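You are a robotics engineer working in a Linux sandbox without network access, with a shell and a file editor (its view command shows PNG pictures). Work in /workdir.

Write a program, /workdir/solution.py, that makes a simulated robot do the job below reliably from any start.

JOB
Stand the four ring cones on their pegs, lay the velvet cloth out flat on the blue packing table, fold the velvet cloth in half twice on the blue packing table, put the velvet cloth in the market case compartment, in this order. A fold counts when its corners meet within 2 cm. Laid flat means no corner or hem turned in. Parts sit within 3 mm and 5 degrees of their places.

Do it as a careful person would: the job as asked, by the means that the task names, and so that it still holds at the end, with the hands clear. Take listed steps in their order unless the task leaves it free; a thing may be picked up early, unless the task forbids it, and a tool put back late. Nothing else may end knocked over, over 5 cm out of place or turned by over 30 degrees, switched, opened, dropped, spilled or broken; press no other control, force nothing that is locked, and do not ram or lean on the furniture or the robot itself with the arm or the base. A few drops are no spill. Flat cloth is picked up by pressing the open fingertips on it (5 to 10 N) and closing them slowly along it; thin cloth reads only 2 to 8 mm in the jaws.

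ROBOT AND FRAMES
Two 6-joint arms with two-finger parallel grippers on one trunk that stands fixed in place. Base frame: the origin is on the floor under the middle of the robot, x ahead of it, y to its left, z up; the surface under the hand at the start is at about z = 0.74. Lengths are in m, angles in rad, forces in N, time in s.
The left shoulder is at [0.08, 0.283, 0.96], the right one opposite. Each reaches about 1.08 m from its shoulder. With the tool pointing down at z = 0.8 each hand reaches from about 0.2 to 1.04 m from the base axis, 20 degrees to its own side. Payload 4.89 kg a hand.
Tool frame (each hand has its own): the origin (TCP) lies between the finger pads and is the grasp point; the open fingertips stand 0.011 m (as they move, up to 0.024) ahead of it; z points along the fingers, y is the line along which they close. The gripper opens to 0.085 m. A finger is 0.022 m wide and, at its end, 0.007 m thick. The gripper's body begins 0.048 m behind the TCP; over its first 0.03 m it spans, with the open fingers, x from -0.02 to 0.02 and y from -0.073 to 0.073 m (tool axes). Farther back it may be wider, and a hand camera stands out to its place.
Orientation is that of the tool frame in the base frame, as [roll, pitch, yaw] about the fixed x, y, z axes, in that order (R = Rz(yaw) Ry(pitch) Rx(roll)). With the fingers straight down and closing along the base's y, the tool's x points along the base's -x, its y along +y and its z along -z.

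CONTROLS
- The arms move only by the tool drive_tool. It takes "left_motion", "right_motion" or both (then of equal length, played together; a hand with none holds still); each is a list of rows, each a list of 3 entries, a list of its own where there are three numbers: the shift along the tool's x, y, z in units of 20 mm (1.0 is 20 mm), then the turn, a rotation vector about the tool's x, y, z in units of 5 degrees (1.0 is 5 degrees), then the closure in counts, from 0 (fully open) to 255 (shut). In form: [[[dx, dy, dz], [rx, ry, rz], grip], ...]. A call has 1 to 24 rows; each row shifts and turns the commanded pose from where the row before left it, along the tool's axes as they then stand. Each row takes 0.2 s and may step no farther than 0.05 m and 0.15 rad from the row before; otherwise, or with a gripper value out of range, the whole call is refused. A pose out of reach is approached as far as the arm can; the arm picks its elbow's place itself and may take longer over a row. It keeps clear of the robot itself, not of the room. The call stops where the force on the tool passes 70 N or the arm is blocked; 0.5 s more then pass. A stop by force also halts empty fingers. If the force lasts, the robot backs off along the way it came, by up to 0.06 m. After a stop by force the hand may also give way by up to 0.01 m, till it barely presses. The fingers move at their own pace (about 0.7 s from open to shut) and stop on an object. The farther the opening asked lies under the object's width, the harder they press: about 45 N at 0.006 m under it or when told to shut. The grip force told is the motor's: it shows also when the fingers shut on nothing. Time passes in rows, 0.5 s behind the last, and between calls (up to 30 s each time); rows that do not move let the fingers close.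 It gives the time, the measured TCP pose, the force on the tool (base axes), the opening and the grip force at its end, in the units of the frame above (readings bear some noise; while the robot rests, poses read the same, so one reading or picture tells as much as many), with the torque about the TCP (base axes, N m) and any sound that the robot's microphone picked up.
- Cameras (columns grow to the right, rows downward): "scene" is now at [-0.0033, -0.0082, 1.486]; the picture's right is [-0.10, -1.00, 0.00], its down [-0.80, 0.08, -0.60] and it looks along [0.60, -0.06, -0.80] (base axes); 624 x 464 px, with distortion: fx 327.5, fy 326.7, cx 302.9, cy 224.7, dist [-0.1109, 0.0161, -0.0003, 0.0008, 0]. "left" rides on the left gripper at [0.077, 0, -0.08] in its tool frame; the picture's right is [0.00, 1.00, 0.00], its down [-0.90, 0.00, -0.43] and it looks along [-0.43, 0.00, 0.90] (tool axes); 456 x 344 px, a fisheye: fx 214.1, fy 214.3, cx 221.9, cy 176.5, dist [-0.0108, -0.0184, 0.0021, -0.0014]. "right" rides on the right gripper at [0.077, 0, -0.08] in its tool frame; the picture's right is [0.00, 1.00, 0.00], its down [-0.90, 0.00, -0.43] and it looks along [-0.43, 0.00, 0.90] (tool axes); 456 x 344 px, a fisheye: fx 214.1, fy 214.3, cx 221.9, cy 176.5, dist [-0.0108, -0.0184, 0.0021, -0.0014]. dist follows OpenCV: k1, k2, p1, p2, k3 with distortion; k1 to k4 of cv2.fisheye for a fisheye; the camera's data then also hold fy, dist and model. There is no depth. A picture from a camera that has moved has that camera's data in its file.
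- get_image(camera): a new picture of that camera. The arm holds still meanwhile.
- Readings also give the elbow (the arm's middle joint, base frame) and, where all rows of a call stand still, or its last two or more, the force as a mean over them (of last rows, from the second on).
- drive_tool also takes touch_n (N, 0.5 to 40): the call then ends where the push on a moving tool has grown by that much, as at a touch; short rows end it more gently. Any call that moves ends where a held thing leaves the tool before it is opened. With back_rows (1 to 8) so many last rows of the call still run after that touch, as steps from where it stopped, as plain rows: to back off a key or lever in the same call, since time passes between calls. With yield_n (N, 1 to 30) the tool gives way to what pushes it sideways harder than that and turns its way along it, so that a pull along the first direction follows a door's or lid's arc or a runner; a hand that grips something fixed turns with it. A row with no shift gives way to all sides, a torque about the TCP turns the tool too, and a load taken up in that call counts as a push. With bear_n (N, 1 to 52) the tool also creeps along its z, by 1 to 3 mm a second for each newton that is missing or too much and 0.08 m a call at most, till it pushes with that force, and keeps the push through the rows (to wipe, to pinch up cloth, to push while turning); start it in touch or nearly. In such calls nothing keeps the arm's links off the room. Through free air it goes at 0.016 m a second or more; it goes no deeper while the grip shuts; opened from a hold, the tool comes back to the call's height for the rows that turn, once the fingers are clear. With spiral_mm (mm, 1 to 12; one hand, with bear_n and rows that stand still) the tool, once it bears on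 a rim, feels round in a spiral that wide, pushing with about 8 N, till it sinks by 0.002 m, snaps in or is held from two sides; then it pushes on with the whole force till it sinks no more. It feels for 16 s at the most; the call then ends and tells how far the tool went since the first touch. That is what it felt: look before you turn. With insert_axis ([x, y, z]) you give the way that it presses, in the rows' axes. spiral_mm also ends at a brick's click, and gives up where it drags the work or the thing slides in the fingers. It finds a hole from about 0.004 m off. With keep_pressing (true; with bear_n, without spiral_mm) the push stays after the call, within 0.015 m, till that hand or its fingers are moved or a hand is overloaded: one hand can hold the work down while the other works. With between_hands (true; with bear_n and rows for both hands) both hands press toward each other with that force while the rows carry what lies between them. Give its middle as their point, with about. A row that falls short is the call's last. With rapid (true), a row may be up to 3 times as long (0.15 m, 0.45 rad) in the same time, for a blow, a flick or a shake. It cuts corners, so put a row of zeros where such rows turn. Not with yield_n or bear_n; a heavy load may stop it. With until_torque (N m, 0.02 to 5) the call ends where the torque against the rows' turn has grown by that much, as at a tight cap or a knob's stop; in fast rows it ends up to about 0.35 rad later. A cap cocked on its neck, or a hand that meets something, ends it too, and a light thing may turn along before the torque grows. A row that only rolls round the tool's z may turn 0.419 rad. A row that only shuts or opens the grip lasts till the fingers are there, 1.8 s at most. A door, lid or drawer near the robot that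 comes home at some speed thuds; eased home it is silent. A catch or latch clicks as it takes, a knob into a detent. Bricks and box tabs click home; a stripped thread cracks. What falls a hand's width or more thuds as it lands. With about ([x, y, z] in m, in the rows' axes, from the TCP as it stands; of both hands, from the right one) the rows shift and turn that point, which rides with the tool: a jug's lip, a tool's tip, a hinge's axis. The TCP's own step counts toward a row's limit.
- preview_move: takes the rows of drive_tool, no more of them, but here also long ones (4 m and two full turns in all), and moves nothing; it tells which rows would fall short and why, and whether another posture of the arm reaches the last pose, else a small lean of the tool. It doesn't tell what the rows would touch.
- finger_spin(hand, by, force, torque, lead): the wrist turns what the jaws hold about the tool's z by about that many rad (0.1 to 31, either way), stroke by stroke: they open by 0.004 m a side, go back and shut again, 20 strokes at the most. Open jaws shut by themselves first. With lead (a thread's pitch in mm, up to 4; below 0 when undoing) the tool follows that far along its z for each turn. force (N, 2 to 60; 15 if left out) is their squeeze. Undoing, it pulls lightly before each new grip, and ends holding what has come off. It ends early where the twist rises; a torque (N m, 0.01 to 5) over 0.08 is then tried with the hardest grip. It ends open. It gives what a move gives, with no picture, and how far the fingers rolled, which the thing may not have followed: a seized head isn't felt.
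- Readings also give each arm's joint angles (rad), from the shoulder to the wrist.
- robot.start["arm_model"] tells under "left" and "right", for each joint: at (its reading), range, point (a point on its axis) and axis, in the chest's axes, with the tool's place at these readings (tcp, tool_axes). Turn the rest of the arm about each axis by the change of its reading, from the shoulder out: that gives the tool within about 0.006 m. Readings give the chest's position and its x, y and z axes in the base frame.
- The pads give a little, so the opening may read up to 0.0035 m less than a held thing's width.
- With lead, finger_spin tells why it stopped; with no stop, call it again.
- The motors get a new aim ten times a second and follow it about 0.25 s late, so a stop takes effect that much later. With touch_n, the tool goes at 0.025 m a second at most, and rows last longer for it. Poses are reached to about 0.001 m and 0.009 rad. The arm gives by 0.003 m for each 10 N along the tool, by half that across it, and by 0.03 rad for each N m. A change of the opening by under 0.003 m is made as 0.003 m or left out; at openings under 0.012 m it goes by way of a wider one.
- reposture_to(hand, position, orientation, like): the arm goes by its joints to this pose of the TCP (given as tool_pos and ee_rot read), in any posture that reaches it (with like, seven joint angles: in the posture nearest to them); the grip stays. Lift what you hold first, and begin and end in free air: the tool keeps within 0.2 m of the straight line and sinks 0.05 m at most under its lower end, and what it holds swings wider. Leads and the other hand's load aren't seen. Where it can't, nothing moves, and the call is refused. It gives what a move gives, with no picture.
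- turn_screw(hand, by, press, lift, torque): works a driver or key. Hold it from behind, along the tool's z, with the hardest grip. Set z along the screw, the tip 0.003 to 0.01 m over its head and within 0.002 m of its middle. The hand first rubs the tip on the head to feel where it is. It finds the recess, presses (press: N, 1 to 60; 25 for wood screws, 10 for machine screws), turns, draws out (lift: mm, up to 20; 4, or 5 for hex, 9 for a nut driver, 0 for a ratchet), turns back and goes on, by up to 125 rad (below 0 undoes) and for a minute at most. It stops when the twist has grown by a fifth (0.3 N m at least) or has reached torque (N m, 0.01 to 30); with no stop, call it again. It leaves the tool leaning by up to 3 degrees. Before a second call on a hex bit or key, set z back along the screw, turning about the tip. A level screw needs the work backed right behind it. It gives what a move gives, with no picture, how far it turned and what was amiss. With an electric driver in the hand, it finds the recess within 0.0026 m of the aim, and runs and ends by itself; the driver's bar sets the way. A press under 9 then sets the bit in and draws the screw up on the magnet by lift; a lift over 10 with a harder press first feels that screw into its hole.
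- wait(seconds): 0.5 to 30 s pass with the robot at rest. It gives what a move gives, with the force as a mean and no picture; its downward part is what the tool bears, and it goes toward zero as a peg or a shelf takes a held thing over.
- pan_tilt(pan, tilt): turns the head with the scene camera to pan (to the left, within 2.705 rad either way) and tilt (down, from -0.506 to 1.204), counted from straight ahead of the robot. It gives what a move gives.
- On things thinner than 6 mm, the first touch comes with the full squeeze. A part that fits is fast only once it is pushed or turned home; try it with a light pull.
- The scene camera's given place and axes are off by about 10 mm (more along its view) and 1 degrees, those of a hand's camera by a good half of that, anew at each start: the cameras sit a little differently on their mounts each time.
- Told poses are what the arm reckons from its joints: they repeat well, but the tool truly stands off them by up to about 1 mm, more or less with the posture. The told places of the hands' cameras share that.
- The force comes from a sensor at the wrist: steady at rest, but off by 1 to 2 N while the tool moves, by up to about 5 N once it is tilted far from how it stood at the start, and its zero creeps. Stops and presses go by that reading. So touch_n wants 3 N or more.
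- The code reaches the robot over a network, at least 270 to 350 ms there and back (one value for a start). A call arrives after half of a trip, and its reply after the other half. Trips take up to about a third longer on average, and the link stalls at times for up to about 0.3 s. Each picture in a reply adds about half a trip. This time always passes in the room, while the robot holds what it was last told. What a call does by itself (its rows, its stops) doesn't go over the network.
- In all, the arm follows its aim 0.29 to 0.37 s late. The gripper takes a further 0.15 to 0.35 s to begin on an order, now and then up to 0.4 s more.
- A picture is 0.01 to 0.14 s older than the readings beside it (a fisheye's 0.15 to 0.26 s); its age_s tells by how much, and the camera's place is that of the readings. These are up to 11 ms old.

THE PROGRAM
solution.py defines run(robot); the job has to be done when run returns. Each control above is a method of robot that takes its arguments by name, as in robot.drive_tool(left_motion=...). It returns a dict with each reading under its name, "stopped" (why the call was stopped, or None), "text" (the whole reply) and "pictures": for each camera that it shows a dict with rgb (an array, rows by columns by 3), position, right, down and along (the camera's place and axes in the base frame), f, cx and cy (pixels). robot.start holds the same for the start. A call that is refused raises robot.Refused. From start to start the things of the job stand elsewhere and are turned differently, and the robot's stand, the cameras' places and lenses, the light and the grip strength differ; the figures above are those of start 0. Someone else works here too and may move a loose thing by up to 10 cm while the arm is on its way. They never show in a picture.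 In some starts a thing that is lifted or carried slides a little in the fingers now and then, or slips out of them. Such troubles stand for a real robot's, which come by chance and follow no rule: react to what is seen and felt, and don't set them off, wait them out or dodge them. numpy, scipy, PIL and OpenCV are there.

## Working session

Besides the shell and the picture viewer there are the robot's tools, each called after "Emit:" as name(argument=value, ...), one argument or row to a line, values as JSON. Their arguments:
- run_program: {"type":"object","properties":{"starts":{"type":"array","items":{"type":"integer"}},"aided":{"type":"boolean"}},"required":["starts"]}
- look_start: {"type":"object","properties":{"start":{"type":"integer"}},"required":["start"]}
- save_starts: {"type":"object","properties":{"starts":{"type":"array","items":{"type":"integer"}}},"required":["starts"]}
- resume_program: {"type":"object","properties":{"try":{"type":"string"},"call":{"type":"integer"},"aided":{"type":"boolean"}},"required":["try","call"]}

Start 0 reads:
t: 0.0
left_tool_pos: [0.5, 0.3483, 1.0122]
left_ee_rot: [-3.141, 0.0, -3.142]
left_ft_force: [0.0, 0.0, 0.0]
left_wrist_torque: [0.0, 0.0, 0.0]
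left_opening: 0.0853
left_finger_force: 0.0
left_joint angles: [-0.145, -0.106, 0.0, 2.011, 1.904, 1.571, -0.143]
left_elbow: [0.016, 0.407, 1.383]
right_tool_pos: [0.6055, -0.087, 0.985]
right_ee_rot: [-3.141, 0.002, -3.14]
right_ft_force: [0.0, 0.0, 0.0]
right_wrist_torque: [0.0, 0.0, 0.0]
right_opening: 0.0853
right_finger_force: 0.1
right_joint angles: [0.337, 0.372, 0.0, 1.534, 1.908, 1.571, 0.335]
right_elbow: [0.203, -0.3619, 1.356]
chest position: [-0.0, 0.0, 0.9601]
chest axes: [[1.0, 0.0, 0.0], [0.0, 1.0, 0.0], [0.0, 0.0, 1.0]]
head pan, tilt: [-0.099, 0.927]
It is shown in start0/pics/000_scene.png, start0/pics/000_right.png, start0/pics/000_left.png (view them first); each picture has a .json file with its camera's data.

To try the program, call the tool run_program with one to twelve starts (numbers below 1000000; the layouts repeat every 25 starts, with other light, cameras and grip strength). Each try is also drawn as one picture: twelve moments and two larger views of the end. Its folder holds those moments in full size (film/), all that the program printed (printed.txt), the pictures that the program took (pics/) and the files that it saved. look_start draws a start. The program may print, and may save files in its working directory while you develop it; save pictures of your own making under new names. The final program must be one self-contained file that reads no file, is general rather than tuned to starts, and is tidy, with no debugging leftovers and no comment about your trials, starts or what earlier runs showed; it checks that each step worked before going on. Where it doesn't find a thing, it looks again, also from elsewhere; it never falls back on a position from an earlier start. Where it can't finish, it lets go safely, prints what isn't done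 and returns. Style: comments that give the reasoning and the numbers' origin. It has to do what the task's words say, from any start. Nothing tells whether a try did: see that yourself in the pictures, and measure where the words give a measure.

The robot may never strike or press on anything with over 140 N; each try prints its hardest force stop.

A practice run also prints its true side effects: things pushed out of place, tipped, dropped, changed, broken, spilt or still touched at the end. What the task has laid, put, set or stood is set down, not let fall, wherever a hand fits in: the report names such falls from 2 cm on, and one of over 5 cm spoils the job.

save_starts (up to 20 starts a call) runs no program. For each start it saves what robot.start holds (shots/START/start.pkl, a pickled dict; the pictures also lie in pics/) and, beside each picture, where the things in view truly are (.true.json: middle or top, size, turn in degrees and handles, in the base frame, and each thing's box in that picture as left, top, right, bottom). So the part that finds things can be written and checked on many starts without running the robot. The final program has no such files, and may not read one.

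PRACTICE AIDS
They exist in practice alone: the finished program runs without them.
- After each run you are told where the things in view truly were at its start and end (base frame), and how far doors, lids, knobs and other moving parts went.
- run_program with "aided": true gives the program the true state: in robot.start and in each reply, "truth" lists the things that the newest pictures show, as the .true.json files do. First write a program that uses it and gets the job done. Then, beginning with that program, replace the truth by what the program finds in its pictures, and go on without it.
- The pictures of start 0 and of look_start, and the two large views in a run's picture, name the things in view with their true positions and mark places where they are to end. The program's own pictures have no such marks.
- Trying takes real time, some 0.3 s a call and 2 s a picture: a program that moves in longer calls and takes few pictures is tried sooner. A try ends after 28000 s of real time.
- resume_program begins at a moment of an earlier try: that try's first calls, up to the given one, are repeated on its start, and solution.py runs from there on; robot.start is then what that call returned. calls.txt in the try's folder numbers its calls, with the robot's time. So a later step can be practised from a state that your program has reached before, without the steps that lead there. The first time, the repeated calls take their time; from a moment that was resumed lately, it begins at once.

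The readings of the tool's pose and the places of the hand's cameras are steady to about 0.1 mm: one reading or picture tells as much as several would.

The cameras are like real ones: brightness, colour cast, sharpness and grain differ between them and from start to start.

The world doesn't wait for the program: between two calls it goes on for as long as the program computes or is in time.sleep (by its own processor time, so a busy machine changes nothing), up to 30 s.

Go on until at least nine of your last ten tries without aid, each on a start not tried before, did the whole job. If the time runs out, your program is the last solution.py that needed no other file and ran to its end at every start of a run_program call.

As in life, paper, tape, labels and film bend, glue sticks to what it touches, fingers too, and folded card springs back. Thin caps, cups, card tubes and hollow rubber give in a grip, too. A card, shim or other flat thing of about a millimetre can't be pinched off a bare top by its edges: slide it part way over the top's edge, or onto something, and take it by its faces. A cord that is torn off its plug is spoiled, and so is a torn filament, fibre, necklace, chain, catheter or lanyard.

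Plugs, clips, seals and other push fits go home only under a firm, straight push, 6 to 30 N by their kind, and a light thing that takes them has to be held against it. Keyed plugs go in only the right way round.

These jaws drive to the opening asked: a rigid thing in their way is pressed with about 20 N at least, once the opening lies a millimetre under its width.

```bash
cd /workdir; ls -laR . | head -50; cat start0/pics/*.json; nproc; free -g; python3 -c "import cv2, scipy, numpy; print(cv2.__version__, scipy.__version__, numpy.__version__)"
```

```text
.:
total 16
drwxr-xr-x  4 agent agent 4096 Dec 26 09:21 .
drwxr-xr-x 22 root  root  4096 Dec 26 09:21 ..
drwxr-xr-x  2 agent agent 4096 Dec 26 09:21 pics
drwxr-xr-x  3 agent agent 4096 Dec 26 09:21 start0

./pics:
total 8
drwxr-xr-x 2 agent agent 4096 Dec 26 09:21 .
drwxr-xr-x 4 agent agent 4096 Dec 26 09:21 ..

./start0:
total 12
drwxr-xr-x 3 agent agent 4096 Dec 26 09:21 .
drwxr-xr-x 4 agent agent 4096 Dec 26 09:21 ..
drwxr-xr-x 2 agent agent 4096 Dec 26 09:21 pics

./start0/pics:
total 896
drwxr-xr-x 2 agent agent   4096 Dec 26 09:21 .
drwxr-xr-x 3 agent agent   4096 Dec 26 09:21 ..
-rw-r--r-- 1 agent agent    270 Jan  1  1970 000_left.json
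-rw-r--r-- 1 agent agent 230953 Jan  1  1970 000_left.png
-rw-r--r-- 1 agent agent    276 Jan  1  1970 000_right.json
-rw-r--r-- 1 agent agent 200475 Jan  1  1970 000_right.png
-rw-r--r-- 1 agent agent    279 Jan  1  1970 000_scene.json
-rw-r--r-- 1 agent agent 459449 Jan  1  1970 000_scene.png
{"position": [0.422, 0.3487, 1.0923], "right": [-0.001, 1.0, -0.0016], "down": [0.903, 0.0015, 0.4297], "along": [0.4297, -0.001, -0.903], "f": 214.1, "cx": 221.9, "cy": 176.5, "fy": 214.3, "dist": [-0.0108, -0.0184, 0.0021, -0.0014], "model": "fisheye", "age_s": 0.223}{"position": [0.5289, -0.0873, 1.0649], "right": [-0.0014, 1.0, -0.0015], "down": [0.9021, 0.0019, 0.4315], "along": [0.4316, -0.0007, -0.9021], "f": 214.1, "cx": 221.9, "cy": 176.5, "fy": 214.3, "dist": [-0.0108, -0.0184, 0.0021, -0.0014], "model": "fisheye", "age_s": 0.208}{"position": [-0.0033, -0.0082, 1.486], "right": [-0.0986, -0.9951, 0.0], "down": [-0.7956, 0.0788, -0.6007], "along": [0.5977, -0.0592, -0.7995], "f": 327.5, "cx": 302.9, "cy": 224.7, "fy": 326.7, "dist": [-0.1109, 0.0161, -0.0003, 0.0008, 0], "model": "radial", "age_s": 0.052}2
               total        used        free      shared  buff/cache   available
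Mem:               3           0           3           0           0           3
Swap:              0           0           0
4.12.0 1.16.1 2.3.5
```

View /workdir/start0/pics/000_scene.png

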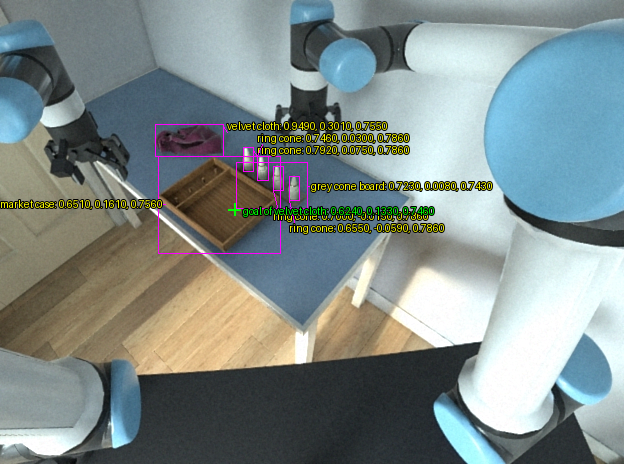

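View /workdir/start0/pics/000_right.png

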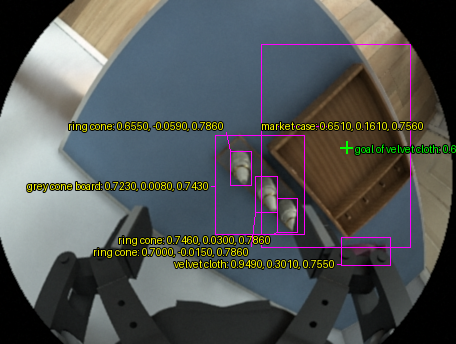

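View /workdir/start0/pics/000_left.png

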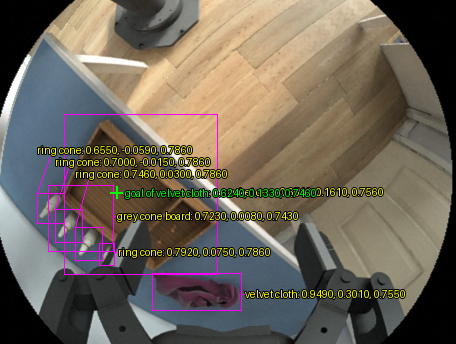

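Emit:
save_starts(
  starts=[0,1,2,3,4,5,6,7,8,9,10,11,12,13,14,15,16,17,18,19],
)

```text
shots/0: start.pkl, pics/000_scene.true.json, pics/000_right.true.json, pics/000_left.true.json
shots/1: start.pkl, pics/000_scene.true.json, pics/000_right.true.json, pics/000_left.true.json
shots/2: start.pkl, pics/000_scene.true.json, pics/000_right.true.json, pics/000_left.true.json
shots/3: start.pkl, pics/000_scene.true.json, pics/000_right.true.json, pics/000_left.true.json
shots/4: start.pkl, pics/000_scene.true.json, pics/000_right.true.json, pics/000_left.true.json
shots/5: start.pkl, pics/000_scene.true.json, pics/000_right.true.json, pics/000_left.true.json
shots/6: start.pkl, pics/000_scene.true.json, pics/000_right.true.json, pics/000_left.true.json
shots/7: start.pkl, pics/000_scene.true.json, pics/000_right.true.json, pics/000_left.true.json
shots/8: start.pkl, pics/000_scene.true.json, pics/000_right.true.json, pics/000_left.true.json
shots/9: start.pkl, pics/000_scene.true.json, pics/000_right.true.json, pics/000_left.true.json
shots/10: start.pkl, pics/000_scene.true.json, pics/000_right.true.json, pics/000_left.true.json
shots/11: start.pkl, pics/000_scene.true.json, pics/000_right.true.json, pics/000_left.true.json
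shots/12: start.pkl, pics/000_scene.true.json, pics/000_right.true.json, pics/000_left.true.json
shots/13: start.pkl, pics/000_scene.true.json, pics/000_right.true.json, pics/000_left.true.json
shots/14: start.pkl, pics/000_scene.true.json, pics/000_right.true.json, pics/000_left.true.json
shots/15: start.pkl, pics/000_scene.true.json, pics/000_right.true.json, pics/000_left.true.json
shots/16: start.pkl, pics/000_scene.true.json, pics/000_right.true.json, pics/000_left.true.json
shots/17: start.pkl, pics/000_scene.true.json, pics/000_right.true.json, pics/000_left.true.json
shots/18: start.pkl, pics/000_scene.true.json, pics/000_right.true.json, pics/000_left.true.json
shots/19: start.pkl, pics/000_scene.true.json, pics/000_right.true.json, pics/000_left.true.json
```

Emit:
save_starts(
  starts=[20,21,22,23,24],
)

```text
shots/20: start.pkl, pics/000_scene.true.json, pics/000_right.true.json, pics/000_left.true.json
shots/21: start.pkl, pics/000_scene.true.json, pics/000_right.true.json, pics/000_left.true.json
shots/22: start.pkl, pics/000_scene.true.json, pics/000_right.true.json, pics/000_left.true.json
shots/23: start.pkl, pics/000_scene.true.json, pics/000_right.true.json, pics/000_left.true.json
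shots/24: start.pkl, pics/000_scene.true.json, pics/000_right.true.json, pics/000_left.true.json
```

```bash
cd /workdir; ls -la shots/0 shots/0/pics; cat shots/0/pics/*.true.json; python3 -c "
import pickle
d=pickle.load(open('shots/0/start.pkl','rb'))
for k,v in d.items():
    if k=='pictures':
        for c,p in v.items(): print(c,{a:(b if a!='rgb' else b.shape) for a,b in p.items()})
    else: print(repr(k),':',v)
"
```

```text
shots/0:
total 1788
drwxr-xr-x  3 agent agent    4096 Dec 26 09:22 .
drwxr-xr-x 27 agent agent    4096 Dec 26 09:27 ..
drwxr-xr-x  2 agent agent    4096 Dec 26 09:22 pics
-rw-r--r--  1 agent agent 1814803 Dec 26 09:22 start.pkl

shots/0/pics:
total 912
drwxr-xr-x 2 agent agent   4096 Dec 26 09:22 .
drwxr-xr-x 3 agent agent   4096 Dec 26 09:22 ..
-rw-r--r-- 1 agent agent    270 Jan  1  1970 000_left.json
-rw-r--r-- 1 agent agent 225819 Jan  1  1970 000_left.png
-rw-r--r-- 1 agent agent   1572 Jan  1  1970 000_left.true.json
-rw-r--r-- 1 agent agent    276 Jan  1  1970 000_right.json
-rw-r--r-- 1 agent agent 196520 Jan  1  1970 000_right.png
-rw-r--r-- 1 agent agent   1550 Jan  1  1970 000_right.true.json
-rw-r--r-- 1 agent agent    279 Jan  1  1970 000_scene.json
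-rw-r--r-- 1 agent agent 474554 Jan  1  1970 000_scene.png
-rw-r--r-- 1 agent agent   1580 Jan  1  1970 000_scene.true.json
{"time_s": 0.0, "things": [{"name": "market case", "centre": [0.651, 0.161, 0.756], "size": [0.28, 0.22, 0.032], "yaw": -134.0, "tilt": 0, "foot_top_z": [0.74, 0.772], "box": [64, 114, 217, 274]}, {"name": "ring cone", "centre": [0.792, 0.075, 0.786], "size": [0.03, 0.03, 0.08], "yaw": 134.0, "tilt": 0, "foot_top_z": [0.746, 0.826], "box": [99, 243, 114, 265]}, {"name": "ring cone", "centre": [0.746, 0.03, 0.786], "size": [0.03, 0.03, 0.08], "yaw": 134.0, "tilt": 0, "foot_top_z": [0.746, 0.826], "box": [75, 227, 102, 260]}, {"name": "ring cone", "centre": [0.7, -0.015, 0.786], "size": [0.03, 0.03, 0.08], "yaw": 134.0, "tilt": 0, "foot_top_z": [0.746, 0.826], "box": [55, 209, 82, 242]}, {"name": "ring cone", "centre": [0.655, -0.059, 0.786], "size": [0.03, 0.03, 0.08], "yaw": 134.0, "tilt": 0, "foot_top_z": [0.746, 0.826], "box": [37, 193, 64, 223]}, {"name": "velvet cloth", "centre": [0.949, 0.301, 0.755], "corners": [[0.879, 0.163, 0.741], [1.026, 0.227, 0.748], [0.991, 0.393, 0.753], [0.899, 0.379, 0.745]], "top_z": 0.788, "own_corners": [[0.97, 0.364, 0.741], [0.883, 0.323, 0.741], [0.879, 0.163, 0.741], [1.029, 0.34, 0.741]], "lies_open": 0.35, "box": [152, 273, 241, 310]}, {"name": "blue packing table", "top": [0.902, 0.23, 0.74], "size": [0.52, 1.3], "yaw": 135.0}, {"name": "market case compartment", "top": [0.624, 0.133, 0.746], "size": [0.19, 0.208], "yaw": -134.0}, {"name": "grey cone board", "centre": [0.723, 0.008, 0.743], "size": [0.25, 0.056, 0.006], "yaw": -136.0, "tilt": 0, "foot_top_z": [0.74, 0.746], "box": [48, 185, 113, 251]}]}{"time_s": 0.0, "things": [{"name": "market case", "centre": [0.651, 0.161, 0.756], "size": [0.28, 0.22,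 0.032], "yaw": -134.0, "tilt": 0, "foot_top_z": [0.74, 0.772], "box": [261, 44, 410, 247]}, {"name": "ring cone", "centre": [0.792, 0.075, 0.786], "size": [0.03, 0.03, 0.08], "yaw": 134.0, "tilt": 0, "foot_top_z": [0.746, 0.826]}, {"name": "ring cone", "centre": [0.746, 0.03, 0.786], "size": [0.03, 0.03, 0.08], "yaw": 134.0, "tilt": 0, "foot_top_z": [0.746, 0.826], "box": [277, 198, 297, 232]}, {"name": "ring cone", "centre": [0.7, -0.015, 0.786], "size": [0.03, 0.03, 0.08], "yaw": 134.0, "tilt": 0, "foot_top_z": [0.746, 0.826], "box": [255, 176, 277, 212]}, {"name": "ring cone", "centre": [0.655, -0.059, 0.786], "size": [0.03, 0.03, 0.08], "yaw": 134.0, "tilt": 0, "foot_top_z": [0.746, 0.826], "box": [230, 151, 251, 185]}, {"name": "velvet cloth", "centre": [0.949, 0.301, 0.755], "corners": [[0.879, 0.163, 0.741], [1.026, 0.227, 0.748], [0.991, 0.393, 0.753], [0.899, 0.379, 0.745]], "top_z": 0.788, "own_corners": [[0.97, 0.364, 0.741], [0.883, 0.323, 0.741], [0.879, 0.163, 0.741], [1.029, 0.34, 0.741]], "lies_open": 0.35, "box": [341, 237, 390, 265]}, {"name": "blue packing table", "top": [0.902, 0.23, 0.74], "size": [0.52, 1.3], "yaw": 135.0}, {"name": "market case compartment", "top": [0.624, 0.133, 0.746], "size": [0.19, 0.208], "yaw": -134.0}, {"name": "grey cone board", "centre": [0.723, 0.008, 0.743], "size": [0.25, 0.056, 0.006], "yaw": -136.0, "tilt": 0, "foot_top_z": [0.74, 0.746], "box": [215, 135, 304, 234]}]}{"time_s": 0.0, "things": [{"name": "market case", "centre": [0.651, 0.161, 0.756], "size": [0.28, 0.22, 0.032], "yaw": -134.0, "tilt": 0, "foot_top_z": [0.74, 0.772], "box": [158, 156, 280, 253]}, {"name": "ring cone", "centre": [0.792, 0.075, 0.786], "size": [0.03, 0.03, 0.08], "yaw": 134.0, "tilt": 0, "foot_top_z": [0.746, 0.826], "box": [243, 147, 253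, 171]}, {"name": "ring cone", "centre": [0.746, 0.03, 0.786], "size": [0.03, 0.03, 0.08], "yaw": 134.0, "tilt": 0, "foot_top_z": [0.746, 0.826], "box": [257, 156, 268, 180]}, {"name": "ring cone", "centre": [0.7, -0.015, 0.786], "size": [0.03, 0.03, 0.08], "yaw": 134.0, "tilt": 0, "foot_top_z": [0.746, 0.826], "box": [273, 166, 283, 190]}, {"name": "ring cone", "centre": [0.655, -0.059, 0.786], "size": [0.03, 0.03, 0.08], "yaw": 134.0, "tilt": 0, "foot_top_z": [0.746, 0.826], "box": [289, 176, 299, 200]}, {"name": "velvet cloth", "centre": [0.949, 0.301, 0.755], "corners": [[0.879, 0.163, 0.741], [1.026, 0.227, 0.748], [0.991, 0.393, 0.753], [0.899, 0.379, 0.745]], "top_z": 0.788, "own_corners": [[0.97, 0.364, 0.741], [0.883, 0.323, 0.741], [0.879, 0.163, 0.741], [1.029, 0.34, 0.741]], "lies_open": 0.35, "box": [155, 124, 223, 156]}, {"name": "blue packing table", "top": [0.902, 0.23, 0.74], "size": [0.52, 1.3], "yaw": 135.0}, {"name": "market case compartment", "top": [0.624, 0.133, 0.746], "size": [0.19, 0.208], "yaw": -134.0}, {"name": "grey cone board", "centre": [0.723, 0.008, 0.743], "size": [0.25, 0.056, 0.006], "yaw": -136.0, "tilt": 0, "foot_top_z": [0.74, 0.746], "box": [236, 162, 307, 208]}]}'stopped' : None
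'text' : t: 0.0
left_tool_pos: [0.5, 0.3483, 1.0122]
left_ee_rot: [-3.141, 0.0, -3.142]
left_ft_force: [0.0, 0.0, 0.0]
left_wrist_torque: [0.0, 0.0, 0.0]
left_opening: 0.0853
left_finger_force: 0.0
left_joint angles: [-0.145, -0.106, 0.0, 2.011, 1.904, 1.571, -0.143]
left_elbow: [0.016, 0.407, 1.383]
right_tool_pos: [0.6055, -0.087, 0.985]
right_ee_rot: [-3.141, 0.002, -3.14]
right_ft_force: [0.0, 0.0, 0.0]
right_wrist_torque: [0.0, 0.0, 0.0]
right_opening: 0.0853
right_finger_force: 0.1
right_joint angles: [0.337, 0.372, 0.0, 1.534, 1.908, 1.571, 0.335]
right_elbow: [0.203, -0.3619, 1.356]
chest position: [-0.0, 0.0, 0.9601]
chest axes: [[1.0, 0.0, 0.0], [0.0, 1.0, 0.0], [0.0, 0.0, 1.0]]
head pan, tilt: [-0.099, 0.927]
't' : 0.0
'left_tool_pos' : [0.5, 0.3483, 1.0122]
'left_ee_rot' : [-3.141, 0.0, -3.142]
'left_ft_force' : [0.0, 0.0, 0.0]
'left_wrist_torque' : [0.0, 0.0, 0.0]
'left_opening' : 0.0853
'left_finger_force' : 0.0
'left_joint angles' : [-0.145, -0.106, 0.0, 2.011, 1.904, 1.571, -0.143]
'left_elbow' : [0.016, 0.407, 1.383]
'right_tool_pos' : [0.6055, -0.087, 0.985]
'right_ee_rot' : [-3.141, 0.002, -3.14]
'right_ft_force' : [0.0, 0.0, 0.0]
'right_wrist_torque' : [0.0, 0.0, 0.0]
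'right_opening' : 0.0853
'right_finger_force' : 0.1
'right_joint angles' : [0.337, 0.372, 0.0, 1.534, 1.908, 1.571, 0.335]
'right_elbow' : [0.203, -0.3619, 1.356]
'chest position' : [-0.0, 0.0, 0.9601]
'chest axes' : [[1.0, 0.0, 0.0], [0.0, 1.0, 0.0], [0.0, 0.0, 1.0]]
'head pan, tilt' : [-0.099, 0.927]
scene {'position': array([-0.0033, -0.0082,  1.486 ]), 'right': array([-0.0986, -0.9951,  0.    ]), 'down': array([-0.7956,  0.0788, -0.6007]), 'along': array([ 0.5977, -0.0592, -0.7995]), 'f': 327.5, 'cx': 302.9, 'cy': 224.7, 'fy': 326.7, 'dist': array([-0.1109,  0.0161, -0.0003,  0.0008,  0.    ]), 'model': 'radial', 'age_s': 0.052, 'rgb': (464, 624, 3)}
right {'position': array([ 0.5289, -0.0873,  1.0649]), 'right': array([-0.0014,  1.    , -0.0015]), 'down': array([0.9021, 0.0019, 0.4315]), 'along': array([ 4.316e-01, -7.000e-04, -9.021e-01]), 'f': 214.1, 'cx': 221.9, 'cy': 176.5, 'fy': 214.3, 'dist': array([-0.0108, -0.0184,  0.0021, -0.0014]), 'model': 'fisheye', 'age_s': 0.208, 'rgb': (344, 456, 3)}
left {'position': array([0.422 , 0.3487, 1.0923]), 'right': array([-0.001 ,  1.    , -0.0016]), 'down': array([0.903 , 0.0015, 0.4297]), 'along': array([ 0.4297, -0.001 , -0.903 ]), 'f': 214.1, 'cx': 221.9, 'cy': 176.5, 'fy': 214.3, 'dist': array([-0.0108, -0.0184,  0.0021, -0.0014]), 'model': 'fisheye', 'age_s': 0.223, 'rgb': (344, 456, 3)}
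'arm_model' : {'left': {'at': [-0.14416, -0.10612, 0.0, 2.01044, 1.90363, 1.57045, -0.14364], 'range': [[-2.96706, 2.96706], [-1.65806, 1.95477], [0.0, 0.0], [0.03491, 2.86234], [-1.15192, 4.76475], [-2.96706, 2.96706], [-3.05433, 3.05433]], 'point': [[0.06, 0.42, 0.0], [0.0798, 0.2834, 0.0], [0.0798, 0.2834, 0.0], [0.0165, 0.4066, 0.4226], [0.383, 0.4598, 0.2943], [0.4013, 0.3341, 0.2943], [0.5001, 0.3484, 0.1942]], 'axis': [[0.0, 0.0, -1.0], [-0.1436, 0.9896, 0.0], [0.0, 0.0, 0.0], [-0.1436, 0.9896, 0.0], [0.1436, -0.9896, 0.0], [0.9896, 0.1436, -0.0007], [0.0006, 0.0005, 1.0]], 'slides': [False, False, False, False, False, False, False], 'tcp': [0.5001, 0.3484, 0.0521], 'tool_axes': [[-1.0, -0.0006, 0.0006], [-0.0006, 1.0, -0.0005], [-0.0006, -0.0005, -1.0]]}, 'right': {'at': [0.33702, 0.37176, 0.0, 1.53449, 1.9073, 1.57132, 0.33598], 'range': [[-2.96706, 2.96706], [-1.65806, 1.95477], [0.0, 0.0], [0.03491, 2.86234], [-1.15192, 4.76475], [-2.96706, 2.96706], [-3.05433, 3.05433]], 'point': [[0.06, -0.42, 0.0], [0.0144, -0.2898, 0.0], [0.0144, -0.2898, 0.0], [0.2034, -0.3623, 0.396], [0.5527, -0.2399, 0.2669], [0.5107, -0.1201, 0.2669], [0.6052, -0.087, 0.167]], 'axis': [[0.0, 0.0, 1.0], [-0.3307, 0.9437, 0.0], [0.0, 0.0, 0.0], [-0.3307, 0.9437, 0.0], [0.3307, -0.9437, 0.0], [-0.9437, -0.3307, -0.001], [0.0011, -0.0001, -1.0]], 'slides': [False, False, False, False, False, False, False], 'tcp': [0.6054, -0.087, 0.025], 'tool_axes': [[-1.0, -0.0011, -0.0011], [-0.0011, 1.0, -0.0001], [0.0011, -0.0001, -1.0]]}}
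```

```bash
cd /workdir; mkdir -p dev view; cat > dev/mont.py <<'E'
import pickle,numpy as np,cv2
for n,(a,b) in enumerate([(0,9),(9,18),(18,25)]):
    ims=[]
    for s in range(a,b):
        d=pickle.load(open(f'shots/{s}/start.pkl','rb'))
        im=d['pictures']['scene']['rgb'][:,:,::-1].copy()
        cv2.putText(im,str(s),(5,25),0,0.9,(0,255,255),2)
        ims.append(im)
    while len(ims)<9: ims.append(ims[0]*0)
    cv2.imwrite(f'view/m{n}.png',np.vstack([np.hstack(ims[i*3:i*3+3]) for i in range(3)]))
E
python3 dev/mont.py
```

```text
(no output)
```

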